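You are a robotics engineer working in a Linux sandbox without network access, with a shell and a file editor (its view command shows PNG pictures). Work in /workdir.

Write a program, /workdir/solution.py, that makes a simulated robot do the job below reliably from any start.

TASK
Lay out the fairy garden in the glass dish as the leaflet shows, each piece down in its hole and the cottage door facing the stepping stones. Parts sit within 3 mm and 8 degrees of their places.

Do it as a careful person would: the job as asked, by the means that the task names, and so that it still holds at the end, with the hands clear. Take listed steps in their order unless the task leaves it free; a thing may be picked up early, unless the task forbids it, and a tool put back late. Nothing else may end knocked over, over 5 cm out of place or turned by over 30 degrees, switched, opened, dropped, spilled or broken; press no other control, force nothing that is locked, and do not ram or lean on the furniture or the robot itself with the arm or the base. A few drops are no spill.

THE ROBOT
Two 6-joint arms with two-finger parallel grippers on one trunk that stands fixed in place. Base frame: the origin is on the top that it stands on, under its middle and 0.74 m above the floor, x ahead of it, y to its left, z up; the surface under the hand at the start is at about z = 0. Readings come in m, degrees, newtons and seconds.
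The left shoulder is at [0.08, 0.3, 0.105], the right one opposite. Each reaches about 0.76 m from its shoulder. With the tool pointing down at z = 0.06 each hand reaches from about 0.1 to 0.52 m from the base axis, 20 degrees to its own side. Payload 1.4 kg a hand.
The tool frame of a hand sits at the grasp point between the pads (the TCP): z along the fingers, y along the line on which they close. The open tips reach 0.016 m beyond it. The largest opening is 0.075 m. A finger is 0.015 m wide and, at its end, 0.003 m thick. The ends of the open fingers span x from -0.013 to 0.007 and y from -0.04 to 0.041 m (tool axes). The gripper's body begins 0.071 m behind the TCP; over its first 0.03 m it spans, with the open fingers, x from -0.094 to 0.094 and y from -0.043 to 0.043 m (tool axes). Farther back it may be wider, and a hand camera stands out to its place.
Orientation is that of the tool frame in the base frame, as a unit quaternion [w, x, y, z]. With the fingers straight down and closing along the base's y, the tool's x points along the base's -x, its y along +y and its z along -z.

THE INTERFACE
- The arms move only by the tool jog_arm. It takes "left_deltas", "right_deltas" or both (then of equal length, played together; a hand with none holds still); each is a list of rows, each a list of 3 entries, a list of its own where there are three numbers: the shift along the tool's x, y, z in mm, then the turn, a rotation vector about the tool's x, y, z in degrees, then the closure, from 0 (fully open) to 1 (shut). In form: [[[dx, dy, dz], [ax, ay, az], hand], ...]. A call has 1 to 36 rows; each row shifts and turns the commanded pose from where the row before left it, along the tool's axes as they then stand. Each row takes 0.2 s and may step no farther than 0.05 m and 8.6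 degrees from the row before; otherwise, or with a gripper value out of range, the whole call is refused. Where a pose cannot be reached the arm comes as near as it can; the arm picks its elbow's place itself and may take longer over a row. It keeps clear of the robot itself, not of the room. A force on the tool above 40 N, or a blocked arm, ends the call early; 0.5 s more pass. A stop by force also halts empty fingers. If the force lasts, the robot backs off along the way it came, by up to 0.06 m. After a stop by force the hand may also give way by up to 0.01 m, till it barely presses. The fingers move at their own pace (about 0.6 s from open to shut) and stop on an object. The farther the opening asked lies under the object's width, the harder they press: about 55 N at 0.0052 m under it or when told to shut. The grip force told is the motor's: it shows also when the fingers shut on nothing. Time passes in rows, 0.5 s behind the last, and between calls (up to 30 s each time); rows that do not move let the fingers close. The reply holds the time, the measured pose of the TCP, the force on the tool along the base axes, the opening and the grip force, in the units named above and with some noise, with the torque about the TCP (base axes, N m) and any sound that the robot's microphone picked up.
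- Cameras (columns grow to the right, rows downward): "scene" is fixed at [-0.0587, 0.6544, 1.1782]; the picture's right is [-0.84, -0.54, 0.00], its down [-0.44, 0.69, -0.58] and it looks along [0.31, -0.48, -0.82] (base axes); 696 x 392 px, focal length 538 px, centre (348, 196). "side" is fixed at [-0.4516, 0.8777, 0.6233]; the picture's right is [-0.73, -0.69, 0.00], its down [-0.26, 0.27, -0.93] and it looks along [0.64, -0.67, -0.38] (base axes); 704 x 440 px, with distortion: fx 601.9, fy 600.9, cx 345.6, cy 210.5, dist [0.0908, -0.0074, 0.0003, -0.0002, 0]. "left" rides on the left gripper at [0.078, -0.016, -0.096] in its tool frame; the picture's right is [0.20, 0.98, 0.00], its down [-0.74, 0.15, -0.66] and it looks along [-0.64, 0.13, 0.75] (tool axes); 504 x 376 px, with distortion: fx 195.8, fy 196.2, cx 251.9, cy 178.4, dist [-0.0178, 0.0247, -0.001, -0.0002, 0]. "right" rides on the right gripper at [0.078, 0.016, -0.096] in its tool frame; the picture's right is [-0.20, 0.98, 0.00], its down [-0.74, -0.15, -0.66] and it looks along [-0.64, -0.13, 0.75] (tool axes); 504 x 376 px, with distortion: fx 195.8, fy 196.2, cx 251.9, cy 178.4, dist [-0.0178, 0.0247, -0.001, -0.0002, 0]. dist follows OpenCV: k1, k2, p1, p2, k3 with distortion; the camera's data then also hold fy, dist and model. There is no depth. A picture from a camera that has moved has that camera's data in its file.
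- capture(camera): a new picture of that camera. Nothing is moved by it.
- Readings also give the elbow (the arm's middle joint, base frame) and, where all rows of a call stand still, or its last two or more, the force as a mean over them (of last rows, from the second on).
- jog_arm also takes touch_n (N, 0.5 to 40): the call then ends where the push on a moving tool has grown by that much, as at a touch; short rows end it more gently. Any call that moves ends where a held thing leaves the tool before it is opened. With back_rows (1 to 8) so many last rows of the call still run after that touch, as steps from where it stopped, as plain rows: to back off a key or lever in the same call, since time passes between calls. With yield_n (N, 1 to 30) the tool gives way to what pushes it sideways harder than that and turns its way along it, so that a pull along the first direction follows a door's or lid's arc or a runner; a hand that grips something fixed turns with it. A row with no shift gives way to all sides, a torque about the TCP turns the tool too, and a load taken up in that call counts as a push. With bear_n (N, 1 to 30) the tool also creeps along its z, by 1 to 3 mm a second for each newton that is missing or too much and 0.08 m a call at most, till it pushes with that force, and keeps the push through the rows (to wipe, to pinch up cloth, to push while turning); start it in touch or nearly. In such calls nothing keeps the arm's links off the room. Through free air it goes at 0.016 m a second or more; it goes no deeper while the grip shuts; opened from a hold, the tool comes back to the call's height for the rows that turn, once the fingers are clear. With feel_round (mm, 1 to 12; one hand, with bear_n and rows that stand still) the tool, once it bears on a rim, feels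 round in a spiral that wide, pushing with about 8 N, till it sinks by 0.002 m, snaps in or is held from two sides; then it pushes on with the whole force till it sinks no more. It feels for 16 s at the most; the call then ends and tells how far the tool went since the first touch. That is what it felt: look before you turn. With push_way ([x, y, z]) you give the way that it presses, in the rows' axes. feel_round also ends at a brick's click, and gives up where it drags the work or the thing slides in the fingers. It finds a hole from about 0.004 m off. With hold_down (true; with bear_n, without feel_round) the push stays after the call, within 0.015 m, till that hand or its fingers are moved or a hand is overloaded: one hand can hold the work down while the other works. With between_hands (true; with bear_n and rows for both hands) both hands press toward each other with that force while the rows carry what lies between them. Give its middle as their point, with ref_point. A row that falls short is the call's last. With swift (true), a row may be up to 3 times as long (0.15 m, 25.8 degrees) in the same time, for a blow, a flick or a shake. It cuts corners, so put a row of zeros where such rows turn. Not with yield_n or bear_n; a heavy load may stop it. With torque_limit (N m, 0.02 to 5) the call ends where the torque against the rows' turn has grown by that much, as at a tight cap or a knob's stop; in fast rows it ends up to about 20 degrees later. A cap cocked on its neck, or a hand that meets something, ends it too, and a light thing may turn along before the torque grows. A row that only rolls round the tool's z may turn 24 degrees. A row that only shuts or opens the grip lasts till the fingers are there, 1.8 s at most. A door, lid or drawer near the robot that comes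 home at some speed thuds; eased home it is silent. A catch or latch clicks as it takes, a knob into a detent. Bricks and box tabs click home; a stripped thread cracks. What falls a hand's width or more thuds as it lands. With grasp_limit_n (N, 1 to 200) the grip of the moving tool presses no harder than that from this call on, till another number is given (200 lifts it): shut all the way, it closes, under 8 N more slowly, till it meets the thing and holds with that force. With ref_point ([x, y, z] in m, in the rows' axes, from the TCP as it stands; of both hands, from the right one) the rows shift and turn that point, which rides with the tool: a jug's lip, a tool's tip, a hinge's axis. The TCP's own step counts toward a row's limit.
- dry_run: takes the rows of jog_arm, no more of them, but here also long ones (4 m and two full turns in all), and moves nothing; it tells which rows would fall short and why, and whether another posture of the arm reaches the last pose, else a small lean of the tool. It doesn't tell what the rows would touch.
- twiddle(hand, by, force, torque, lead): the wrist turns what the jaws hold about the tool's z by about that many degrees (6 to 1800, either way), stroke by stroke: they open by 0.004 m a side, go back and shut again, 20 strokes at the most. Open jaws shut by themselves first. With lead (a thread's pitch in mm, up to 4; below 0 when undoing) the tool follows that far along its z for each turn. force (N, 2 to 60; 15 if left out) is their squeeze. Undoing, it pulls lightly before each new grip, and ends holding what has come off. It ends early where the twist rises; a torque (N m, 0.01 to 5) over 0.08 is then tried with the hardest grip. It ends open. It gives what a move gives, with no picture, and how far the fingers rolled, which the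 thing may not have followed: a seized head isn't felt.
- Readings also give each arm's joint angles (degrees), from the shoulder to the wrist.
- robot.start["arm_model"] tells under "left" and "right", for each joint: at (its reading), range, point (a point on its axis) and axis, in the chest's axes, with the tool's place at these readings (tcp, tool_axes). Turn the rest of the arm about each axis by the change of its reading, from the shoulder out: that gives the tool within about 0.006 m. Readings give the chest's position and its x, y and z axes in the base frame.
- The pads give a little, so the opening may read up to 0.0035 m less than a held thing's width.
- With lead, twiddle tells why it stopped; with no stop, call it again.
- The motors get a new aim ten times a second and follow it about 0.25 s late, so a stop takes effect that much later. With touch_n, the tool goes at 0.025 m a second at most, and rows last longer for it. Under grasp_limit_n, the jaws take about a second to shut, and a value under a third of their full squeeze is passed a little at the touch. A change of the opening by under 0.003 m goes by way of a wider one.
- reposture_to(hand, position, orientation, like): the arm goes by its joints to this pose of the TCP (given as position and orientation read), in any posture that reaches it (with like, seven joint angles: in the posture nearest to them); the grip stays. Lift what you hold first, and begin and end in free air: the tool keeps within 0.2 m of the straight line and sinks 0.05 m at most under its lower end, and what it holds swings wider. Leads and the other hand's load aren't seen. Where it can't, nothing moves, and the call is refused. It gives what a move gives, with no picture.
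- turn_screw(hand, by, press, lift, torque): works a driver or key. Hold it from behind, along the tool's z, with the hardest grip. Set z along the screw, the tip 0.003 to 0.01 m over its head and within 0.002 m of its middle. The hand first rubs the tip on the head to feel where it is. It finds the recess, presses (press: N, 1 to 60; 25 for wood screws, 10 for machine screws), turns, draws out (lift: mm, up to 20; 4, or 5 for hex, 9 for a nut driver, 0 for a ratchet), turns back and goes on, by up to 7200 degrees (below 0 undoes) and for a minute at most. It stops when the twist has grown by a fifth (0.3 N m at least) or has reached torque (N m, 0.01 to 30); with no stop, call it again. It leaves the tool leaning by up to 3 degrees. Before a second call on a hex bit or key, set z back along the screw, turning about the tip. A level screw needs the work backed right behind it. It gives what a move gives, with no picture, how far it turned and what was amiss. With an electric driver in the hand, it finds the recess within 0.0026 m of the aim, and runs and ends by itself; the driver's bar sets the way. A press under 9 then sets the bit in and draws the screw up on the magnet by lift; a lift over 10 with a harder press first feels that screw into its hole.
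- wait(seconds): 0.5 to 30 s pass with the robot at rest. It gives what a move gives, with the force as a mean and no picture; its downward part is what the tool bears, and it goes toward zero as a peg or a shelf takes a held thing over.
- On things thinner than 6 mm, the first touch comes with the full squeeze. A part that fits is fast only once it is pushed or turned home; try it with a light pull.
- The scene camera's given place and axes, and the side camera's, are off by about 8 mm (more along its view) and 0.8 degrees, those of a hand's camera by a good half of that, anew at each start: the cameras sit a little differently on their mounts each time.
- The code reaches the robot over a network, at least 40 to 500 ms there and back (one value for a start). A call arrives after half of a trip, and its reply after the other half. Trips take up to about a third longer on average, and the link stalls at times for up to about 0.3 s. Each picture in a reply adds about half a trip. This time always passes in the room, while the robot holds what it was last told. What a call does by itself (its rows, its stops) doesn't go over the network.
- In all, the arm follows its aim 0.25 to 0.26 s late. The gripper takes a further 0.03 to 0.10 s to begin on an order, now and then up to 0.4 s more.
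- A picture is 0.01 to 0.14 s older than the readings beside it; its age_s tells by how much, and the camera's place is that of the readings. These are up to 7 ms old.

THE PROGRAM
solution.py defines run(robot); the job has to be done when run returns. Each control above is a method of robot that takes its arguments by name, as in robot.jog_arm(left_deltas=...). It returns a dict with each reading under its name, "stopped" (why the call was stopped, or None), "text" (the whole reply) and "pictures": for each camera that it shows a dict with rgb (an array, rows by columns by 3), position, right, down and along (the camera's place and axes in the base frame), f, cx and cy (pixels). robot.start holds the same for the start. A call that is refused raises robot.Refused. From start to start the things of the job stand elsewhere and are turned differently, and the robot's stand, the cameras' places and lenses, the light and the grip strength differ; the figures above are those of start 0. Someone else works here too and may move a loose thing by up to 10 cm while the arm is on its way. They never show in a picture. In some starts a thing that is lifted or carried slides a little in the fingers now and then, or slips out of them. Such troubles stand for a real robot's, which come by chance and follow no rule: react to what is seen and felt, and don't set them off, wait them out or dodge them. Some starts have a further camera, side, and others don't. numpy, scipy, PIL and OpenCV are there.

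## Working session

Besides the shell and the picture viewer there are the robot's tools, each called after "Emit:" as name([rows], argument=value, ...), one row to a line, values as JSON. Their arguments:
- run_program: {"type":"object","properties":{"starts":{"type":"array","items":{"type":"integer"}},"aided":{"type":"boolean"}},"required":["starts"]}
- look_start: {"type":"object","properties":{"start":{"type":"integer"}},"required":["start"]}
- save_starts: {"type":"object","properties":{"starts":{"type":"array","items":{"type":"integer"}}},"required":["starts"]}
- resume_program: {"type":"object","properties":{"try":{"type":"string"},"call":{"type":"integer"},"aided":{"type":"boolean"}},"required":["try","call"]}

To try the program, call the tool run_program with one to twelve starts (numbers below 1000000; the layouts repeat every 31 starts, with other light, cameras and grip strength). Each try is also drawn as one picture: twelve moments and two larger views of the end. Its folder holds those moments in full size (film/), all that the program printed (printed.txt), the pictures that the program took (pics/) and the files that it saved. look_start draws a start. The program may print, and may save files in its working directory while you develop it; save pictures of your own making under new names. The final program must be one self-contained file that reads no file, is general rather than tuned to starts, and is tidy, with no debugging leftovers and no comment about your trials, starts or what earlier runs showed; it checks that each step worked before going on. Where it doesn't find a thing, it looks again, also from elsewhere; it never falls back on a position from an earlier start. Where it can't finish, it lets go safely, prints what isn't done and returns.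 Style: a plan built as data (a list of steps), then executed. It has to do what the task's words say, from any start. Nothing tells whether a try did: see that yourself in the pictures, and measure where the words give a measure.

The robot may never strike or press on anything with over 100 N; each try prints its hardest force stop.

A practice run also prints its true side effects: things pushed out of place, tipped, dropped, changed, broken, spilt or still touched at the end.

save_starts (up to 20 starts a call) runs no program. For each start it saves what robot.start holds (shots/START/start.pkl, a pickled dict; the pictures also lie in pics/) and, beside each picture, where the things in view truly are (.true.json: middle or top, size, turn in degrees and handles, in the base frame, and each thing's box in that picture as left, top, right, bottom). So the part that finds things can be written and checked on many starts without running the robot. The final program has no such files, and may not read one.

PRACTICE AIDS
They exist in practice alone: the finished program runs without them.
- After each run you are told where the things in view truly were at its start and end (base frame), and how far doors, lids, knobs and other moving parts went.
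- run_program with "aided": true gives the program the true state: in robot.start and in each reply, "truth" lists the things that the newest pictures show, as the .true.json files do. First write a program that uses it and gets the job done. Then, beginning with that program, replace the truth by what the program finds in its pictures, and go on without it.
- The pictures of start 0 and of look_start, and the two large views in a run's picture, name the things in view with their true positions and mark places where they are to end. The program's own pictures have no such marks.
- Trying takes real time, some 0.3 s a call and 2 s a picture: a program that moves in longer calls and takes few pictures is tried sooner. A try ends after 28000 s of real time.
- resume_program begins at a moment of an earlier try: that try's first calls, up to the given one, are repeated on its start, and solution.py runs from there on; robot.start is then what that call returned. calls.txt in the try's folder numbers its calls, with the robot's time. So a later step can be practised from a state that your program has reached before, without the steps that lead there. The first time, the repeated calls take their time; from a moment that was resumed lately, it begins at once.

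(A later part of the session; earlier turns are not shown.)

```bash
cd /workdir; cat src/p1*.py; cd dev; ./lg 045_start218 130 200 'DRY|hover' 200
```

```text
"""Lay out the fairy garden in the glass dish, step by step as the leaflet shows.

The hand cameras find every thing by matching a solid model of it. One Kalman filter holds
the places of the things together with the errors of the arms and cameras, so each picture
also calibrates the robot. PLAN, at the end of the file, lists the steps.
"""
import itertools
from collections import namedtuple
from functools import cached_property, lru_cache

import cv2
import numpy as np
from scipy.linalg import block_diag
from scipy.spatial import ConvexHull
from scipy.spatial.transform import Rotation

MM = 0.001
DEG = np.pi / 180
X, Y, Z = range(3)
UP = np.array([0.0, 0.0, 1.0])


# ----------------------------------------------------------------------------- geometry
# Poses are 4x4 matrices; most helpers also take stacks of them. A small change of a pose
# is six numbers: a turn about its own origin, then a shift, both in its parent's axes.

def shift(offset):
    offset = np.asarray(offset, float)
    pose = np.zeros(offset.shape[:-1] + (4, 4)) + np.eye(4)
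    pose[..., :3, 3] = offset
    return pose


def turn(axis, angle):
    angle = np.asarray(angle, float)
    i, j = (axis + 1) % 3, (axis + 2) % 3
    pose = np.zeros(angle.shape + (4, 4)) + np.eye(4)
    pose[..., i, i] = pose[..., j, j] = np.cos(angle)
    pose[..., j, i] = np.sin(angle)
    pose[..., i, j] = -pose[..., j, i]
    return pose


def origin(pose):
    return pose[..., :3, 3]


def raised(pose, height, line=UP):
    return shift(np.multiply.outer(height, line)) @ pose


def inverse(pose):
    result = np.zeros_like(pose)
    result[..., :3, :3] = np.swapaxes(pose[..., :3, :3], -1, -2)
    result[..., :3, 3] = -np.einsum("...ji,...j->...i", pose[..., :3, :3], origin(pose))
    result[..., 3, 3] = 1
    return result


def apply(pose, points):
    """Points (n x 3) of a pose's frame, in its parent's frame."""
    return points @ np.swapaxes(pose[..., :3, :3], -1, -2) + origin(pose)[..., None, :]


def nudged(pose, step):
    step = np.asarray(step, float)
    result = shift(origin(pose) + step[..., 3:])
    result[..., :3, :3] = Rotation.from_rotvec(step[..., :3]).as_matrix() @ pose[..., :3, :3]
    return result


def change(start, end):
    """The step that nudges one pose into another."""
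    rotation = Rotation.from_matrix(end[..., :3, :3] @ np.swapaxes(start[..., :3, :3], -1, -2))
    return np.concatenate([rotation.as_rotvec(), origin(end) - origin(start)], -1)


def near(pose, other, distance, angle):
    step = change(pose, other)
    return (length(step[..., 3:]) < distance) & (length(step[..., :3]) < angle)


def adjoint(pose):
    rotation = pose[:3, :3]
    x, y, z = origin(pose)
    result = np.zeros((6, 6))
    result[:3, :3] = result[3:, 3:] = rotation
    result[3:, :3] = np.array([[0, -z, y], [z, 0, -x], [-y, x, 0]]) @ rotation
    return result


def length(vector):
    return np.sqrt(np.square(vector).sum(-1))


def unit(vector):
    return vector / np.maximum(length(vector), 1e-12)[..., None]


def spread(tilt, yaw, across, height):
    """Standard deviations of a pose, from degrees and millimetres."""
    return np.array([tilt * DEG, tilt * DEG, yaw * DEG, across * MM, across * MM, height * MM])


def grid(*axes):
    """Every combination of the given values, one to a row."""
    return np.stack(np.meshgrid(*axes, indexing="ij"), -1).reshape(-1, len(axes)).astype(float)


# --------------------------------------------------------------------------- kinematics

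SHOULDER = {"left": np.array([0.06, 0.3, 0.105]), "right": np.array([0.06, -0.3, 0.105])}
JOINT_AXES = (Z, Y, Y, Y, X, Z)
JOINT_STEPS = shift([(0, 0, 0), (0.02, 0, 0), (0, 0, 0.264), (-0.06, 0, 0.245), (0, 0, 0.074), (0, 0, 0)])
WRIST_TO_TOOL = np.array([0.044, 0, 0.1663])
JOINT_LOW = np.array([-148, -88, 24, -88, -88, -118]) * DEG
JOINT_HIGH = np.array([148, 118, 175, 88, 88, 118]) * DEG
STRAIGHT = np.arctan2(0.06, 0.245)  # the elbow's angle at full reach
LINK_MASSES = np.array([0, 1.3, 1.0, 0.45, 0.4, 0.7])
LINK_CENTRES = shift([(0, 0, 0), (0, 0, 0.13), (-0.05, 0, 0.12), (-0.04, 0, 0.06), (0, 0, 0.01), (0.015, 0, 0.08)])


def link_poses(joints):
    """Poses of the six links and of the tool, from the shoulder."""
    poses, pose = [], np.eye(4)
    for k, axis in enumerate(JOINT_AXES):
        pose = pose @ JOINT_STEPS[k] @ turn(axis, joints[..., k])
        poses.append(pose)
    return poses + [pose @ shift(WRIST_TO_TOOL)]


def joint_angles(tool):
    """Joint angles for a tool pose given from the shoulder. Where it is too far, the elbow is just past its limit."""
    wrist = origin(tool) - tool[..., :3, :3] @ WRIST_TO_TOOL
    swing = np.arctan2(wrist[..., Y], wrist[..., X])
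    local = turn(Z, -swing) @ tool
    lean = -np.arcsin(np.clip(local[..., Y, Z], -1, 1))
    pitch = np.arctan2(local[..., X, Z], local[..., Z, Z]) % (2 * np.pi)
    rest = turn(X, -lean) @ turn(Y, -pitch) @ local
    roll = np.arctan2(rest[..., Y, X], rest[..., X, X])
    out = length(wrist[..., :2]) - 0.02 - 0.074 * np.sin(pitch)
    up = wrist[..., Z] - 0.074 * np.cos(pitch)
    upper, fore = 0.264, np.hypot(0.245, 0.06)
    cosine = (out ** 2 + up ** 2 - upper ** 2 - fore ** 2) / (2 * upper * fore)
    bend = np.arccos(np.clip(cosine, -1, np.cos(10 * DEG)))
    lift = np.arctan2(out, up) - np.arctan2(fore * np.sin(bend), upper + fore * np.cos(bend))
    elbow = bend + STRAIGHT
    return np.stack([swing, lift, elbow, pitch - lift - elbow, lean, roll], -1)


def gravity_torques(joints):
    links = link_poses(joints)
    torques, mass, moment = [], 0.0, 0.0
    for k in reversed(range(6)):
        mass += LINK_MASSES[k]
        moment = moment + LINK_MASSES[k] * origin(links[k] @ LINK_CENTRES[k])
        lever, axis = moment - mass * origin(links[k]), links[k][..., :3, JOINT_AXES[k]]
        torques.append(9.8 * (lever[..., X] * axis[..., Y] - lever[..., Y] * axis[..., X]))
    return np.stack(torques[::-1], -1)


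def stretch(joints):
    """How much more the elbow must turn to move the hand outwards than it must when bent square."""
    return 1 / np.sin(np.clip(joints[..., 2] - STRAIGHT, 8 * DEG, 90 * DEG))


def joint_room(joints):
    """How far the tightest joint is from its limit; negative where out of reach."""
    return np.minimum(joints - JOINT_LOW, JOINT_HIGH - joints).min(-1)
130 verify 0.96 True [-0.1 0.2 0 0.2 0 0.1] | err [0.8 -0.3 -0.3] tilt 0/0 foot 044
133 verify 0.96 True [0.1 0.5 0 0.4 -0.1 0] | err [0.6 -0.1 -0.5] tilt 0/0 foot 044
133 ROUTE stone left cost 10.7 tilt 35 width 24 gate stone [63.7 57.6 46.7 43.9 -5.2 -5.1]
136 sight stone 0.50 [0 0 0 -0.3 0 0] | err [6.8 -2.6 -0.5] tilt 0/0 foot 0
138 sight stone 0.53 [0 0 0 0.1 -0.1 -0.0] | err [7.0 -2.8 -0.5] tilt 0/0 foot 0
140 down 0 [0.1 -0.2 0.3 0.5 1.0 0.2] | err [6.9 -2.9 -0.5] tilt 0/0 foot 0
143 held 22.60 [0 -0.4 0 -2.2 0 -0.1] | err [6.4 -3.0 -0.5] tilt 0/0 foot 001
147 watch [59.8 74.4] [-0.2 1.7 0 -1.1 0.3 -0.6] | err [0.3 0.8 0] tilt 3/1 foot 081
149 watch [66.0 64.1] [-0.2 -0.3 0 -0.2 0 -0.2] | err [1.1 1.5 0.5] tilt 0/1 foot 055
153 landed 0 1.2 of 2.0 [-0.4 0 -0.2 -0.6 -2.0 -4.8] [-1.6 -3.3 11.0] | err [1.1 0.9 0.4] tilt 0/2 foot 048
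156 watch [60.4 64.1] [-0.1 -0.2 0 0 0 -0.1] | err [0.9 1.5 0.8] tilt 0/1 foot 056
159 landed 1 1.3 of 1.8 [-0.7 0.3 0.1 -0.7 -1.3 -4.8] [-1.9 -3.7 12.0] | err [0.2 0.2 0.3] tilt 1/2 foot 048
Setback: the stone can't be set down the way it is held.
163 watch [46.3 nan] [0 0.3 0 0.2 0 0.3] | err [4.0 -4.1 0.4] tilt 1/1 foot 037
165 watch [64.3 nan] [-0.2 -0.1 0 -0.2 0 -0.1] | err [4.9 -4.0 -0.0] tilt 0/2 foot 007
167 landed 0 -0.2 of 0 [0.1 0.1 0 -1.5 -0.4 -0.2] [-0.8 -0.2 6.1] | err [4.5 -4.6 -0.3] tilt 0/1 foot 0
171 verify 0.52 False | err [3.7 -5.3 -0.5] tilt 0/0 foot 0
171 ROUTE stone left cost 5.2 tilt 0 width 24 gate stone [33.9 35.6 81.5 66.5 -0.8 -63.4]
174 sight stone 0.76 [0 0 -0.1 -0.1 0.8 -0.0] | err [3.6 -4.5 -0.5] tilt 0/0 foot 0
176 sight stone 0.77 [0 0 0 0.1 0 -0.0] | err [3.8 -4.4 -0.5] tilt 0/0 foot 0
182 down 0 [0.1 -0.3 -0.2 1.9 0.6 0.3] | err [3.8 -4.4 -0.5] tilt 0/0 foot 0
185 held 22.60 [0 -0.1 0 -2.6 0 -0.3] | err [3.7 -4.6 -0.5] tilt 0/0 foot 0
189 watch [62.7 78.4] [0.2 -2.1 0 0.3 0.2 0.1] | err [0.7 1.2 0.5] tilt 1/2 foot 077
191 watch [63.1 74.9] [0 -0.3 0 0 0 0] | err [0.2 0.8 -0.1] tilt 0/2 foot 055
194 landed 0 6.1 of 6.0 [-0.4 -0.1 0.1 -0.1 -0.3 0.1] [-0.4 3.2 10.7] | err [0.6 1.3 -0.6] tilt 0/2 foot 044
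198 verify 0.93 True [-0.1 -0.1 0 0 0.2 -0.1] | err [0.5 0.8 -0.6] tilt 0/0 foot 044
```

Emit:
run_program(starts=[1023,1024,1025,1026,1027,1028,1029,1030,1031,1032,1033,1034])

```text
start 1023: the program ran to its end; ended at 712 s after 521 calls; force stops 0; side effects: none; picture: runs/046_start1023/film.png
truly, at the start (base frame, m): planting dish middle [0.33, -0.023, 0.028], turned -88.0 degrees; stepping stone middle [0.407, 0.24, 0.008], turned 30.0 degrees; stepping stone middle [0.522, 0.336, 0.008], turned 137.0 degrees; toy pond middle [0.418, 0.305, 0.008], turned -144.0 degrees; moss plug middle [0.123, 0.01, 0.018], turned -117.0 degrees; toy cottage middle [0.19, -0.247, 0.021], turned 176.0 degrees; button fern middle [0.314, 0.309, 0.041], turned 78.0 degrees; button fern middle [0.204, 0.201, 0.041], turned -16.0 degrees; red toadstool middle [0.186, -0.37, 0.023], turned -41.0 degrees; red toadstool middle [0.463, -0.17, 0.023], turned 135.0 degrees; yellow toadstool middle [0.463, 0.039, 0.023], turned -160.0 degrees; picket fence middle [0.404, -0.351, 0.03], turned 0.0 degrees; picket fence middle [0.404, -0.386, 0.03], turned 0.0 degrees; cottage roof middle [0.27, -0.246, 0.021], turned 93.0 degrees; chimney pot middle [0.513, -0.253, 0.01], turned -15.0 degrees; ornament holder middle [0.405, -0.301, 0.01], turned -90.0 degrees
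truly, at the end (base frame, m): planting dish middle [0.33, -0.023, 0.028], turned -88.0 degrees; stepping stone middle [0.33, -0.026, 0.052], turned -166.0 degrees; stepping stone middle [0.291, -0.021, 0.052], turned -149.0 degrees; toy pond middle [0.309, -0.102, 0.052], turned -151.0 degrees; moss plug middle [0.3, 0.072, 0.058], turned -124.0 degrees; toy cottage middle [0.379, -0.021, 0.063], turned -88.0 degrees; button fern middle [0.378, 0.073, 0.075], turned 45.0 degrees; button fern middle [0.385, -0.116, 0.075], turned -52.0 degrees; red toadstool middle [0.293, 0.021, 0.059], turned -178.0 degrees; red toadstool middle [0.342, 0.025, 0.059], turned 167.0 degrees; yellow toadstool middle [0.349, -0.07, 0.059], turned -117.0 degrees; picket fence middle [0.252, 0.036, 0.059], turned 92.0 degrees; picket fence middle [0.257, -0.083, 0.059], turned 92.0 degrees; cottage roof middle [0.379, -0.021, 0.097], turned 92.0 degrees; chimney pot middle [0.379, -0.021, 0.116], turned 1.0 degrees; glass tube middle [0.395, -0.497, 0.066], turned -90.0 degrees

start 1024: the program ran to its end; ended at 837 s after 539 calls; force stops 0; side effects: none; picture: runs/046_start1024/film.png
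truly, at the start (base frame, m): planting dish middle [0.131, 0.536, 0.028], turned 171.0 degrees; stepping stone middle [0.299, 0.845, 0.008], turned 161.0 degrees; stepping stone middle [0.244, 0.795, 0.008], turned 65.0 degrees; toy pond middle [0.341, 0.72, 0.008], turned 174.0 degrees; moss plug middle [0.365, 0.879, 0.018], turned 84.0 degrees; toy cottage middle [0.275, 0.382, 0.021], turned 149.0 degrees; button fern middle [0.333, 0.644, 0.041], turned 117.0 degrees; button fern middle [0.198, 0.702, 0.041], turned -78.0 degrees; red toadstool middle [0.124, 0.193, 0.023], turned -50.0 degrees; red toadstool middle [0.373, 0.134, 0.023], turned -71.0 degrees; yellow toadstool middle [0.219, 0.15, 0.021], turned 5.0 degrees; picket fence middle [0.245, 0.089, 0.03], turned -17.0 degrees; picket fence middle [0.235, 0.056, 0.03], turned -17.0 degrees; cottage roof middle [0.34, 0.298, 0.021], turned -173.0 degrees; chimney pot middle [0.161, -0.027, 0.01], turned 26.0 degrees; glass tube middle [0.345, -0.223, 0.066], turned -90.0 degrees
truly, at the end (base frame, m): planting dish middle [0.131, 0.536, 0.028], turned 171.0 degrees; stepping stone middle [0.14, 0.574, 0.052], turned 171.0 degrees; stepping stone middle [0.127, 0.536, 0.052], turned 105.0 degrees; toy pond middle [0.058, 0.572, 0.052], turned -140.0 degrees; moss plug middle [0.23, 0.547, 0.058], turned 165.0 degrees; toy cottage middle [0.124, 0.487, 0.063], turned 171.0 degrees; button fern middle [0.217, 0.47, 0.075], turned -154.0 degrees; button fern middle [0.029, 0.499, 0.075], turned 82.0 degrees; red toadstool middle [0.182, 0.564, 0.059], turned 31.0 degrees; red toadstool middle [0.176, 0.514, 0.059], turned -14.0 degrees; yellow toadstool middle [0.081, 0.525, 0.059], turned 149.0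 degrees; picket fence middle [0.086, 0.619, 0.059], turned -9.0 degrees; picket fence middle [0.204, 0.6, 0.059], turned 171.0 degrees; cottage roof middle [0.124, 0.487, 0.097], turned -9.0 degrees; chimney pot middle [0.125, 0.487, 0.116], turned 176.0 degrees; stand base middle [0.235, -0.42, 0.012], turned -90.0 degrees
Setback: the chimney is not where it was.
Looking for the chimney.

start 1025: the program ran to its end; ended at 747 s after 526 calls; force stops 0; side effects: none; picture: runs/046_start1025/film.png
truly, at the start (base frame, m): planting dish middle [0.275, -0.015, 0.028], turned -83.0 degrees; stepping stone middle [0.559, 0.302, 0.008], turned -120.0 degrees; stepping stone middle [0.435, -0.044, 0.008], turned 176.0 degrees; toy pond middle [0.359, 0.191, 0.008], turned 169.0 degrees; moss plug middle [0.259, 0.303, 0.018], turned 130.0 degrees; toy cottage middle [0.193, -0.45, 0.021], turned 100.0 degrees; button fern middle [0.286, 0.369, 0.041], turned 177.0 degrees; button fern middle [0.411, 0.296, 0.041], turned 151.0 degrees; red toadstool middle [0.574, -0.326, 0.023], turned -133.0 degrees; red toadstool middle [0.468, -0.458, 0.023], turned -177.0 degrees; yellow toadstool middle [0.217, -0.314, 0.023], turned -165.0 degrees; picket fence middle [0.405, -0.33, 0.03], turned 0.0 degrees; picket fence middle [0.405, -0.365, 0.03], turned 0.0 degrees; cottage roof middle [0.079, -0.091, 0.021], turned 100.0 degrees; chimney pot middle [0.282, -0.304, 0.01], turned 131.0 degrees; ornament holder middle [0.405, -0.28, 0.01], turned -90.0 degrees
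truly, at the end (base frame, m): planting dish middle [0.275, -0.015, 0.028], turned -83.0 degrees; stepping stone middle [0.236, -0.017, 0.052], turned -171.0 degrees; stepping stone middle [0.276, -0.018, 0.052], turned 127.0 degrees; toy pond middle [0.261, -0.097, 0.052], turned -126.0 degrees; moss plug middle [0.238, 0.077, 0.058], turned 36.0 degrees; toy cottage middle [0.325, -0.008, 0.063], turned -83.0 degrees; button fern middle [0.315, 0.085, 0.075], turned 145.0 degrees; button fern middle [0.339, -0.102, 0.075], turned 88.0 degrees; red toadstool middle [0.283, 0.034, 0.059], turned 131.0 degrees; red toadstool middle [0.234, 0.026, 0.059], turned -84.0 degrees; yellow toadstool middle [0.299, -0.06, 0.059], turned 150.0 degrees; picket fence middle [0.193, 0.037, 0.059], turned 97.0 degrees; picket fence middle [0.208, -0.082, 0.059], turned 97.0 degrees; cottage roof middle [0.324, -0.008, 0.097], turned 97.0 degrees; chimney pot middle [0.324, -0.007, 0.116], turned -170.0 degrees; glass tube middle [0.395, -0.497, 0.066], turned -90.0 degrees

start 1026: the program ran to its end; ended at 741 s after 529 calls; force stops 0; side effects: none; picture: runs/046_start1026/film.png
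truly, at the start (base frame, m): planting dish middle [0.281, -0.006, 0.028], turned -83.0 degrees; stepping stone middle [0.433, 0.028, 0.008], turned 109.0 degrees; stepping stone middle [0.497, 0.37, 0.008], turned 116.0 degrees; toy pond middle [0.454, 0.275, 0.008], turned -31.0 degrees; moss plug middle [0.155, 0.318, 0.018], turned -53.0 degrees; toy cottage middle [0.298, -0.304, 0.021], turned 180.0 degrees; button fern middle [0.347, 0.222, 0.041], turned -125.0 degrees; button fern middle [0.253, 0.394, 0.041], turned -24.0 degrees; red toadstool middle [0.452, -0.063, 0.023], turned 110.0 degrees; red toadstool middle [0.268, -0.24, 0.023], turned 176.0 degrees; yellow toadstool middle [0.47, -0.409, 0.023], turned -132.0 degrees; picket fence middle [0.405, -0.33, 0.03], turned 0.0 degrees; picket fence middle [0.405, -0.365, 0.03], turned 0.0 degrees; cottage roof middle [0.2, -0.421, 0.021], turned 89.0 degrees; chimney pot middle [0.304, -0.192, 0.01], turned 34.0 degrees; ornament holder middle [0.405, -0.28, 0.01], turned -90.0 degrees
truly, at the end (base frame, m): planting dish middle [0.281, -0.006, 0.028], turned -83.0 degrees; stepping stone middle [0.282, -0.011, 0.052], turned -28.0 degrees; stepping stone middle [0.241, -0.008, 0.052], turned 13.0 degrees; toy pond middle [0.266, -0.087, 0.052], turned -41.0 degrees; moss plug middle [0.244, 0.086, 0.058], turned 77.0 degrees; toy cottage middle [0.33, 0.001, 0.063], turned -83.0 degrees; button fern middle [0.344, -0.093, 0.075], turned -170.0 degrees; button fern middle [0.321, 0.094, 0.075], turned -71.0 degrees; red toadstool middle [0.289, 0.044, 0.059], turned -14.0 degrees; red toadstool middle [0.24, 0.036, 0.059], turned -62.0 degrees; yellow toadstool middle [0.305, -0.051, 0.059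], turned 68.0 degrees; picket fence middle [0.2, 0.048, 0.059], turned 97.0 degrees; picket fence middle [0.214, -0.072, 0.059], turned 97.0 degrees; cottage roof middle [0.33, 0.001, 0.097], turned 96.0 degrees; chimney pot middle [0.33, 0.001, 0.116], turned 71.0 degrees; glass tube middle [0.395, -0.497, 0.066], turned -90.0 degrees

start 1027: the program ran to its end; ended at 935 s after 663 calls; force stops 0; side effects: none; picture: runs/046_start1027/film.png
truly, at the start (base frame, m): planting dish middle [0.32, 0.141, 0.028], turned -87.0 degrees; stepping stone middle [0.46, 0.136, 0.008], turned -126.0 degrees; stepping stone middle [0.16, 0.093, 0.008], turned -14.0 degrees; toy pond middle [0.307, 0.447, 0.008], turned 130.0 degrees; moss plug middle [0.144, 0.385, 0.018], turned -44.0 degrees; toy cottage middle [0.128, 0.197, 0.021], turned 118.0 degrees; button fern middle [0.419, 0.341, 0.041], turned -2.0 degrees; button fern middle [0.496, 0.563, 0.041], turned 145.0 degrees; red toadstool middle [0.538, -0.189, 0.023], turned 166.0 degrees; red toadstool middle [0.278, -0.204, 0.023], turned 55.0 degrees; yellow toadstool middle [0.23, -0.253, 0.023], turned 167.0 degrees; picket fence middle [0.376, -0.223, 0.03], turned 1.0 degrees; picket fence middle [0.376, -0.258, 0.03], turned 1.0 degrees; cottage roof middle [0.226, -0.131, 0.021], turned -9.0 degrees; chimney pot middle [0.215, -0.032, 0.01], turned 32.0 degrees; ornament holder middle [0.375, -0.173, 0.01], turned -89.0 degrees
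truly, at the end (base frame, m): planting dish middle [0.32, 0.141, 0.028], turned -87.0 degrees; stepping stone middle [0.28, 0.141, 0.052], turned -49.0 degrees; stepping stone middle [0.32, 0.137, 0.052], turned 47.0 degrees; toy pond middle [0.299, 0.061, 0.052], turned 50.0 degrees; moss plug middle [0.288, 0.234, 0.058], turned -14.0 degrees; toy cottage middle [0.37, 0.143, 0.063], turned -87.0 degrees; button fern middle [0.378, 0.048, 0.075], turned -41.0 degrees; button fern middle [0.366, 0.238, 0.075], turned -31.0 degrees; red toadstool middle [0.332, 0.189, 0.059], turned 51.0 degrees; red toadstool middle [0.281, 0.184, 0.059], turned 129.0 degrees; yellow toadstool middle [0.34, 0.094, 0.059], turned 127.0 degrees; picket fence middle [0.241, 0.198, 0.059], turned 93.0 degrees; picket fence middle [0.249, 0.078, 0.059], turned 93.0 degrees; cottage roof middle [0.369, 0.142, 0.097], turned 93.0 degrees; chimney pot middle [0.37, 0.142, 0.116], turned 87.0 degrees; oak upright middle [0.265, -0.435, 0.064], turned -90.0 degrees

start 1028: the program ran to its end; ended at 1078 s after 852 calls; force stops 0; side effects: none; picture: runs/046_start1028/film.png
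truly, at the start (base frame, m): planting dish middle [0.255, 0.1, 0.028], turned -90.0 degrees; stepping stone middle [0.148, 0.336, 0.008], turned -147.0 degrees; stepping stone middle [0.255, 0.44, 0.008], turned -58.0 degrees; toy pond middle [0.406, 0.207, 0.008], turned 178.0 degrees; moss plug middle [0.156, 0.453, 0.018], turned 169.0 degrees; toy cottage middle [0.115, 0.158, 0.021], turned 71.0 degrees; button fern middle [0.396, 0.112, 0.041], turned -63.0 degrees; button fern middle [0.347, 0.406, 0.041], turned -38.0 degrees; red toadstool middle [0.172, -0.124, 0.023], turned -51.0 degrees; red toadstool middle [0.186, -0.227, 0.023], turned 180.0 degrees; yellow toadstool middle [0.408, 0.04, 0.023], turned 110.0 degrees; picket fence middle [0.282, -0.227, 0.03], turned -30.0 degrees; picket fence middle [0.264, -0.257, 0.03], turned -30.0 degrees; cottage roof middle [0.033, -0.12, 0.021], turned -130.0 degrees; chimney pot middle [0.108, -0.37, 0.01], turned 49.0 degrees; glass tube middle [0.345, -0.397, 0.066], turned -90.0 degrees
truly, at the end (base frame, m): planting dish middle [0.255, 0.1, 0.028], turned -90.0 degrees; stepping stone middle [0.254, 0.096, 0.052], turned -179.0 degrees; stepping stone middle [0.215, 0.103, 0.052], turned -152.0 degrees; toy pond middle [0.23, 0.021, 0.052], turned 30.0 degrees; moss plug middle [0.23, 0.195, 0.058], turned 169.0 degrees; toy cottage middle [0.305, 0.101, 0.063], turned -90.0 degrees; button fern middle [0.307, 0.005, 0.075], turned -21.0 degrees; button fern middle [0.306, 0.195, 0.075], turned -69.0 degrees; red toadstool middle [0.269, 0.148, 0.059], turned -154.0 degrees; red toadstool middle [0.219, 0.146, 0.059], turned -74.0 degrees; yellow toadstool middle [0.273, 0.052, 0.059], turned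 103.0 degrees; picket fence middle [0.18, 0.162, 0.059], turned 90.0 degrees; picket fence middle [0.18, 0.041, 0.059], turned -90.0 degrees; cottage roof middle [0.306, 0.101, 0.097], turned -90.0 degrees; chimney pot middle [0.306, 0.101, 0.116], turned -46.0 degrees; glass tube middle [0.345, -0.397, 0.066], turned -90.0 degrees
Setback: the cottage stands otherwise than it seemed.
Setback: the right hand does not reach its place.
Setback: the chimney can't be set down the way it is held.
Setback: the chimney can't be set down the way it is held.
Setback: the red toadstool is not where it was.
Looking for the red toadstool.
Setback: the right hand stopped short (out of reach).

start 1029: the program ran to its end; ended at 8726 s after 5997 calls; force stops 0; side effects: none; picture: runs/046_start1029/film.png
truly, at the start (base frame, m): planting dish middle [0.305, 0.1, 0.028], turned -90.0 degrees; stepping stone middle [0.365, 0.288, 0.008], turned -4.0 degrees; stepping stone middle [0.431, 0.374, 0.008], turned 52.0 degrees; toy pond middle [0.269, 0.371, 0.008], turned 161.0 degrees; moss plug middle [0.174, 0.385, 0.018], turned -38.0 degrees; toy cottage middle [0.155, 0.061, 0.021], turned 16.0 degrees; button fern middle [0.513, 0.413, 0.041], turned 31.0 degrees; button fern middle [0.316, 0.48, 0.041], turned -142.0 degrees; red toadstool middle [0.271, -0.297, 0.023], turned 5.0 degrees; red toadstool middle [0.111, -0.177, 0.023], turned 41.0 degrees; yellow toadstool middle [0.32, -0.381, 0.023], turned -164.0 degrees; picket fence middle [0.401, -0.249, 0.03], turned 1.0 degrees; picket fence middle [0.401, -0.284, 0.03], turned 1.0 degrees; cottage roof middle [0.213, -0.322, 0.021], turned -101.0 degrees; chimney pot middle [0.443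, 0.005, 0.01], turned -143.0 degrees; glass tube middle [0.395, -0.397, 0.066], turned -90.0 degrees
truly, at the end (base frame, m): planting dish middle [0.306, 0.099, 0.028], turned -90.0 degrees; stepping stone middle [0.265, 0.102, 0.052], turned -155.0 degrees; stepping stone middle [0.305, 0.094, 0.052], turned -154.0 degrees; toy pond middle [0.281, 0.02, 0.052], turned -57.0 degrees; moss plug middle [0.28, 0.195, 0.058], turned -67.0 degrees; toy cottage middle [0.356, 0.098, 0.063], turned -90.0 degrees; button fern middle [0.357, 0.003, 0.075], turned -49.0 degrees; button fern middle [0.358, 0.194, 0.075], turned 179.0 degrees; red toadstool middle [0.27, 0.145, 0.059], turned 177.0 degrees; red toadstool middle [0.32, 0.147, 0.059], turned 105.0 degrees; yellow toadstool middle [0.324, 0.051, 0.059], turned 31.0 degrees; picket fence middle [0.231, 0.161, 0.059], turned 90.0 degrees; picket fence middle [0.231, 0.041, 0.059], turned 90.0 degrees; cottage roof middle [0.357, 0.098, 0.097], turned 90.0 degrees; chimney pot middle [0.357, 0.097, 0.116], turned -7.0 degrees; oak upright middle [0.265, -0.485, 0.064], turned -90.0 degrees
Setback: the left hand does not get the pond into its hole.
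Setback: the left hand does not get the pond into its hole.
Setback: the left hand does not get the pond into its hole.
Setback: the pond slipped out of the fingers.
Looking for the pond.
Setback: the left hand does not get the pond into its hole.
Setback: the left hand does not get the pond into its hole.
Setback: the left hand does not get the pond into its hole.
Setback: the left hand does not get the stone into its hole.
Setback: the left hand does not get the stone into its hole.
Setback: the left hand does not get the stone into its hole.
Setback: the left hand does not get the stone into its hole.
Setback: the left hand does not get the stone into its hole.
Setback: the left hand does not get the stone into its hole.
Setback: the left hand does not get the stone into its hole.
Setback: the left hand does not get the stone into its hole.
Setback: the left hand does not get the stone into its hole.
Setback: the left hand does not get the stone into its hole.
Setback: the left hand does not get the stone into its hole.
Setback: the left hand does not get the stone into its hole.
Setback: the left hand does not get the fern into its hole.
Setback: the left hand does not get the fern into its hole.
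Setback: the left hand does not get the fern into its hole.
Setback: the left hand does not get the fern into its hole.
Setback: the left hand does not get the fern into its hole.
Setback: the left hand does not get the moss into its hole.
Setback: the left hand does not get the moss into its hole.
Setback: the left hand does not get the moss into its hole.
Setback: the left hand does not get the moss into its hole.
Setback: the left hand does not get the moss into its hole.
Setback: the left hand does not get the moss into its hole.
Setback: the left hand does not get the stone into its hole.
Setback: the left hand does not get the stone into its hole.
Setback: the left hand does not get the moss into its hole.
Setback: the left hand does not get the moss into its hole.
Setback: the left hand does not get the moss into its hole.
Setback: the left hand does not get the moss into its hole.

start 1030: the program ran to its end; ended at 914 s after 571 calls; force stops 0; side effects: none; picture: runs/046_start1030/film.png
truly, at the start (base frame, m): planting dish middle [0.256, -0.056, 0.028], turned 153.0 degrees; stepping stone middle [0.258, 0.124, 0.008], turned 174.0 degrees; stepping stone middle [0.434, 0.124, 0.008], turned 10.0 degrees; toy pond middle [0.275, 0.187, 0.008], turned 5.0 degrees; moss plug middle [0.215, 0.28, 0.018], turned -8.0 degrees; toy cottage middle [0.182, -0.338, 0.021], turned -146.0 degrees; button fern middle [0.535, 0.259, 0.041], turned 171.0 degrees; button fern middle [0.371, 0.135, 0.041], turned -142.0 degrees; red toadstool middle [0.458, -0.203, 0.023], turned 71.0 degrees; red toadstool middle [0.486, -0.296, 0.023], turned -86.0 degrees; yellow toadstool middle [0.287, -0.509, 0.023], turned 85.0 degrees; picket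 fence middle [0.378, -0.374, 0.03], turned 5.0 degrees; picket fence middle [0.381, -0.409, 0.03], turned 5.0 degrees; cottage roof middle [0.53, -0.373, 0.021], turned 100.0 degrees; chimney pot middle [0.2, -0.229, 0.01], turned 64.0 degrees; ornament holder middle [0.373, -0.324, 0.01], turned -85.0 degrees
truly, at the end (base frame, m): planting dish middle [0.256, -0.056, 0.028], turned 153.0 degrees; stepping stone middle [0.252, -0.054, 0.052], turned 106.0 degrees; stepping stone middle [0.277, -0.021, 0.052], turned -74.0 degrees; toy pond middle [0.197, 0.001, 0.052], turned -105.0 degrees; moss plug middle [0.354, -0.075, 0.058], turned -81.0 degrees; toy cottage middle [0.234, -0.1, 0.063], turned 153.0 degrees; button fern middle [0.148, -0.059, 0.075], turned 39.0 degrees; button fern middle [0.318, -0.144, 0.075], turned 145.0 degrees; red toadstool middle [0.314, -0.044, 0.059], turned 103.0 degrees; red toadstool middle [0.292, -0.089, 0.059], turned 10.0 degrees; yellow toadstool middle [0.205, -0.05, 0.059], turned 162.0 degrees; picket fence middle [0.237, 0.037, 0.059], turned -27.0 degrees; picket fence middle [0.344, -0.016, 0.059], turned 153.0 degrees; cottage roof middle [0.233, -0.099, 0.097], turned 153.0 degrees; chimney pot middle [0.233, -0.099, 0.116], turned 112.0 degrees; glass tube middle [0.395, -0.547, 0.066], turned -90.0 degrees
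Looking for the red toadstool.

start 1031: the program ran to its end; ended at 876 s after 616 calls; force stops 0; side effects: none; picture: runs/046_start1031/film.png
truly, at the start (base frame, m): planting dish middle [0.258, -0.038, 0.028], turned -9.0 degrees; stepping stone middle [0.438, 0.232, 0.008], turned -12.0 degrees; stepping stone middle [0.281, 0.187, 0.008], turned 96.0 degrees; toy pond middle [0.299, 0.123, 0.008], turned 132.0 degrees; moss plug middle [0.055, 0.134, 0.018], turned -162.0 degrees; toy cottage middle [0.23, -0.355, 0.021], turned 91.0 degrees; button fern middle [0.395, 0.153, 0.041], turned 79.0 degrees; button fern middle [0.172, 0.268, 0.041], turned 97.0 degrees; red toadstool middle [0.485, -0.476, 0.023], turned 179.0 degrees; red toadstool middle [0.197, -0.233, 0.023], turned -90.0 degrees; yellow toadstool middle [0.521, -0.369, 0.023], turned -115.0 degrees; picket fence middle [0.386, -0.395, 0.03], turned -1.0 degrees; picket fence middle [0.385, -0.43, 0.03], turned -1.0 degrees; cottage roof middle [0.296, -0.519, 0.021], turned -88.0 degrees; chimney pot middle [0.303, -0.209, 0.01], turned -131.0 degrees; ornament holder middle [0.386, -0.345, 0.01], turned -91.0 degrees
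truly, at the end (base frame, m): planting dish middle [0.258, -0.038, 0.028], turned -9.0 degrees; stepping stone middle [0.261, -0.039, 0.052], turned -8.0 degrees; stepping stone middle [0.249, -0.078, 0.052], turned 37.0 degrees; toy pond middle [0.332, -0.075, 0.052], turned -75.0 degrees; moss plug middle [0.159, -0.05, 0.058], turned 85.0 degrees; toy cottage middle [0.266, 0.011, 0.063], turned -9.0 degrees; button fern middle [0.36, -0.003, 0.075], turned -162.0 degrees; button fern middle [0.172, 0.027, 0.075], turned -79.0 degrees; red toadstool middle [0.207, -0.066, 0.059], turned -110.0 degrees; red toadstool middle [0.213, -0.017, 0.059], turned 83.0 degrees; yellow toadstool middle [0.309, -0.028, 0.059], turned -61.0 degrees; picket fence middle [0.185, -0.103, 0.059], turned 171.0 degrees; picket fence middle [0.304, -0.121, 0.059], turned 171.0 degrees; cottage roof middle [0.266, 0.011, 0.097], turned -9.0 degrees; chimney pot middle [0.265, 0.012, 0.116], turned -114.0 degrees; ornament holder middle [0.385, -0.345, 0.01], turned -91.0 degrees
Looking for the fern.

start 1032: the program ran to its end; ended at 807 s after 557 calls; force stops 0; side effects: none; picture: runs/046_start1032/film.png
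truly, at the start (base frame, m): planting dish middle [0.261, -0.081, 0.028], turned 89.0 degrees; stepping stone middle [0.151, 0.162, 0.008], turned -155.0 degrees; stepping stone middle [0.239, 0.136, 0.008], turned 160.0 degrees; toy pond middle [0.139, 0.224, 0.008], turned -33.0 degrees; moss plug middle [0.421, 0.065, 0.018], turned 87.0 degrees; toy cottage middle [0.101, -0.469, 0.021], turned 44.0 degrees; button fern middle [0.403, 0.162, 0.041], turned 38.0 degrees; button fern middle [0.265, 0.292, 0.041], turned 80.0 degrees; red toadstool middle [0.195, -0.371, 0.023], turned -82.0 degrees; red toadstool middle [0.317, -0.281, 0.023], turned -48.0 degrees; yellow toadstool middle [0.201, -0.525, 0.023], turned 85.0 degrees; picket fence middle [0.392, -0.41, 0.03], turned 12.0 degrees; picket fence middle [0.399, -0.444, 0.03], turned 12.0 degrees; cottage roof middle [0.251, -0.451, 0.021], turned -132.0 degrees; chimney pot middle [0.219, -0.257, 0.01], turned -90.0 degrees; ornament holder middle [0.381, -0.361, 0.01], turned -78.0 degrees
truly, at the end (base frame, m): planting dish middle [0.261, -0.081, 0.028], turned 89.0 degrees; stepping stone middle [0.261, -0.077, 0.052], turned -92.0 degrees; stepping stone middle [0.3, -0.084, 0.052], turned -6.0 degrees; toy pond middle [0.288, -0.004, 0.052], turned -75.0 degrees; moss plug middle [0.285, -0.177, 0.058], turned 107.0 degrees; toy cottage middle [0.21, -0.079, 0.063], turned 89.0 degrees; button fern middle [0.207, -0.175, 0.075], turned 167.0 degrees; button fern middle [0.212, 0.015, 0.075], turned -78.0 degrees; red toadstool middle [0.246, -0.128, 0.059], turned -72.0 degrees; red toadstool middle [0.296, -0.128, 0.059], turned -15.0 degrees; yellow toadstool middle [0.244, -0.033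, 0.059], turned -158.0 degrees; picket fence middle [0.338, -0.024, 0.059], turned 89.0 degrees; picket fence middle [0.335, -0.144, 0.059], turned 89.0 degrees; cottage roof middle [0.211, -0.079, 0.097], turned -91.0 degrees; chimney pot middle [0.212, -0.079, 0.116], turned 35.0 degrees; ornament holder middle [0.381, -0.361, 0.01], turned -78.0 degrees

start 1033: the program ran to its end; ended at 865 s after 627 calls; force stops 0; side effects: none; picture: runs/046_start1033/film.png
truly, at the start (base frame, m): planting dish middle [0.307, 0.005, 0.028], turned -174.0 degrees; stepping stone middle [0.377, 0.148, 0.008], turned 111.0 degrees; stepping stone middle [0.15, 0.199, 0.008], turned -123.0 degrees; toy pond middle [0.216, 0.203, 0.008], turned 138.0 degrees; moss plug middle [0.39, 0.204, 0.018], turned 160.0 degrees; toy cottage middle [0.54, -0.423, 0.021], turned -11.0 degrees; button fern middle [0.264, 0.342, 0.041], turned 180.0 degrees; button fern middle [0.344, 0.276, 0.041], turned -161.0 degrees; red toadstool middle [0.195, -0.132, 0.023], turned -97.0 degrees; red toadstool middle [0.214, -0.349, 0.023], turned -68.0 degrees; yellow toadstool middle [0.193, -0.424, 0.023], turned -45.0 degrees; picket fence middle [0.315, -0.284, 0.03], turned -28.0 degrees; picket fence middle [0.299, -0.315, 0.03], turned -28.0 degrees; cottage roof middle [0.114, -0.136, 0.021], turned 112.0 degrees; chimney pot middle [0.222, -0.173, 0.01], turned 146.0 degrees; ornament holder middle [0.339, -0.24, 0.01], turned -118.0 degrees
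truly, at the end (base frame, m): planting dish middle [0.307, 0.005, 0.028], turned -174.0 degrees; stepping stone middle [0.302, 0.003, 0.052], turned -22.0 degrees; stepping stone middle [0.305, 0.044, 0.052], turned 160.0 degrees; toy pond middle [0.227, 0.02, 0.052], turned 107.0 degrees; moss plug middle [0.399, 0.04, 0.058], turned 162.0 degrees; toy cottage middle [0.313, -0.045, 0.063], turned -174.0 degrees; button fern middle [0.406, -0.037, 0.075], turned 122.0 degrees; button fern middle [0.218, -0.058, 0.075], turned 116.0 degrees; red toadstool middle [0.349, 0.045, 0.059], turned 143.0 degrees; red toadstool middle [0.356, -0.004, 0.059], turned 23.0 degrees; yellow toadstool middle [0.261, -0.019, 0.059], turned 140.0 degrees; picket fence middle [0.36, 0.086, 0.059], turned 6.0 degrees; picket fence middle [0.241, 0.073, 0.059], turned 6.0 degrees; cottage roof middle [0.313, -0.045, 0.097], turned -174.0 degrees; chimney pot middle [0.314, -0.045, 0.116], turned -120.0 degrees; glass tube middle [0.395, -0.497, 0.066], turned -90.0 degrees
Setback: the fence can't be set down the way it is held.
Setback: the fence can't be set down the way it is held.
Setback: the fence can't be set down the way it is held.
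Setback: the fence can't be set down the way it is held.

start 1034: the program ran to its end; ended at 1077 s after 660 calls; force stops 0; side effects: none; picture: runs/046_start1034/film.png
truly, at the start (base frame, m): planting dish middle [0.315, 0.145, 0.028], turned -85.0 degrees; stepping stone middle [0.447, 0.212, 0.008], turned 92.0 degrees; stepping stone middle [0.238, 0.344, 0.008], turned 50.0 degrees; toy pond middle [0.246, 0.425, 0.008], turned 57.0 degrees; moss plug middle [0.305, 0.332, 0.018], turned 39.0 degrees; toy cottage middle [0.201, -0.234, 0.021], turned 86.0 degrees; button fern middle [0.137, 0.469, 0.041], turned -91.0 degrees; button fern middle [0.323, 0.423, 0.041], turned 117.0 degrees; red toadstool middle [0.136, -0.006, 0.023], turned 90.0 degrees; red toadstool middle [0.181, -0.105, 0.023], turned 173.0 degrees; yellow toadstool middle [0.571, -0.173, 0.023], turned -90.0 degrees; picket fence middle [0.356, -0.234, 0.03], turned -5.0 degrees; picket fence middle [0.353, -0.269, 0.03], turned -5.0 degrees; cottage roof middle [0.161, 0.156, 0.021], turned -85.0 degrees; chimney pot middle [0.434, -0.037, 0.01], turned -97.0 degrees; ornament holder middle [0.36, -0.185, 0.01], turned -95.0 degrees
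truly, at the end (base frame, m): planting dish middle [0.315, 0.145, 0.028], turned -85.0 degrees; stepping stone middle [0.315, 0.14, 0.052], turned 78.0 degrees; stepping stone middle [0.275, 0.144, 0.052], turned -69.0 degrees; toy pond middle [0.296, 0.064, 0.052], turned 13.0 degrees; moss plug middle [0.281, 0.239, 0.058], turned 67.0 degrees; toy cottage middle [0.365, 0.15, 0.063], turned -86.0 degrees; button fern middle [0.359, 0.243, 0.075], turned -175.0 degrees; button fern middle [0.375, 0.055, 0.075], turned 3.0 degrees; red toadstool middle [0.325, 0.193, 0.059], turned -99.0 degrees; red toadstool middle [0.275, 0.188, 0.059], turned -118.0 degrees; yellow toadstool middle [0.337, 0.098, 0.059], turned -50.0 degrees; picket fence middle [0.235, 0.2, 0.059], turned 95.0 degrees; picket fence middle [0.246, 0.081, 0.059], turned 95.0 degrees; cottage roof middle [0.364, 0.149, 0.097], turned 95.0 degrees; chimney pot middle [0.364, 0.149, 0.116], turned -69.0 degrees; oak upright middle [0.265, -0.435, 0.064], turned -90.0 degrees
```

```bash
cd /workdir/runs/046_start1029; ls; ls pics | wc -l; ls pics | head -8; ls pics | tail -4; head -c 1500 calls.txt; echo; cat pics/$(ls pics | grep json | sed -n 8p); cp /workdir/solution.py /workdir/tmp/final_046.py
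```

```text
calls.txt
film
film.png
pics
printed.txt
solution.py
1666
000_left.json
000_left.png
000_right.json
000_right.png
000_scene.json
000_scene.png
000_side.json
000_side.png
985_left.json
985_left.png
997_left.json
997_left.png
1 2.3 s jog_arm
2 4.9 s jog_arm
3 5.2 s capture
4 5.7 s capture
5 7.7 s jog_arm
6 8.1 s capture
7 11.2 s jog_arm
8 11.5 s capture
9 14.6 s jog_arm
10 14.9 s capture
11 17.7 s jog_arm
12 18.1 s capture
13 20.1 s jog_arm
14 20.4 s capture
15 23.1 s jog_arm
16 23.4 s capture
17 26.4 s jog_arm
18 26.8 s capture
19 29.4 s jog_arm
20 29.7 s capture
21 32.2 s jog_arm
22 32.5 s capture
23 34.9 s jog_arm
24 35.2 s capture
25 37.7 s jog_arm
26 38.0 s capture
27 42.7 s jog_arm
28 43.0 s capture
29 45.9 s jog_arm
30 46.2 s capture
31 48.5 s jog_arm
32 48.9 s capture
33 51.3 s jog_arm
34 51.6 s capture
35 55.9 s jog_arm
36 57.7 s jog_arm
37 58.0 s capture
38 61.1 s jog_arm
39 61.5 s capture
40 64.5 s jog_arm
41 64.8 s capture
42 67.7 s jog_arm
43 68.1 s capture
44 70.2 s jog_arm
45 70.5 s capture
46 73.2 s jog_arm
47 73.5 s capture
48 76.5 s jog_arm
49 76.8 s capture
50 79.5 s jog_arm
51 79.8 s capture
52 82.2 s jog_arm
53 82.5 s capture
54 85.0 s jog_arm
55 85.3 s capture
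56 87.8 s jog_arm
57 88.1 s capture
58 92.8 s jog_arm
59 93.1 s capture
60 95.9 s jog_arm
61 96.3 s capture
62 98.5 s jog_arm
63 98.8 s capture
64 101.2 s jog_arm
65 101.5 s capture
66 105.8 s jog_arm
67 136.1 s dry_run
68 138.7 s jog_arm
69 139.1 s capture
70 141.3 s jog_arm
71 141.6 s capture
72 143.7 s jog_arm
73 145.6 s jog_arm
74 146.6 s jog_arm
75 147.6 s jog_arm
76 148.7 s jog_arm
77 151.4 s jog_arm
78 153.0 s jog_arm
79 154.8 s jog_arm
80 155.2 s dry_run
81 159.5 s jog_arm
82 159.8 s capture
83 162.0 s jog_arm
8
{"position": [0.2816, 0.2086, 0.2562], "right": [-0.9674, 0.242, -0.0736], "down": [0.1326, 0.7327, 0.6675], "along": [0.2155, 0.6361, -0.7409], "f": 195.8, "cx": 251.9, "cy": 178.4, "fy": 196.2, "dist": [-0.0178, 0.0247, -0.001, -0.0002, 0], "model": "radial", "age_s": 0.074}
```

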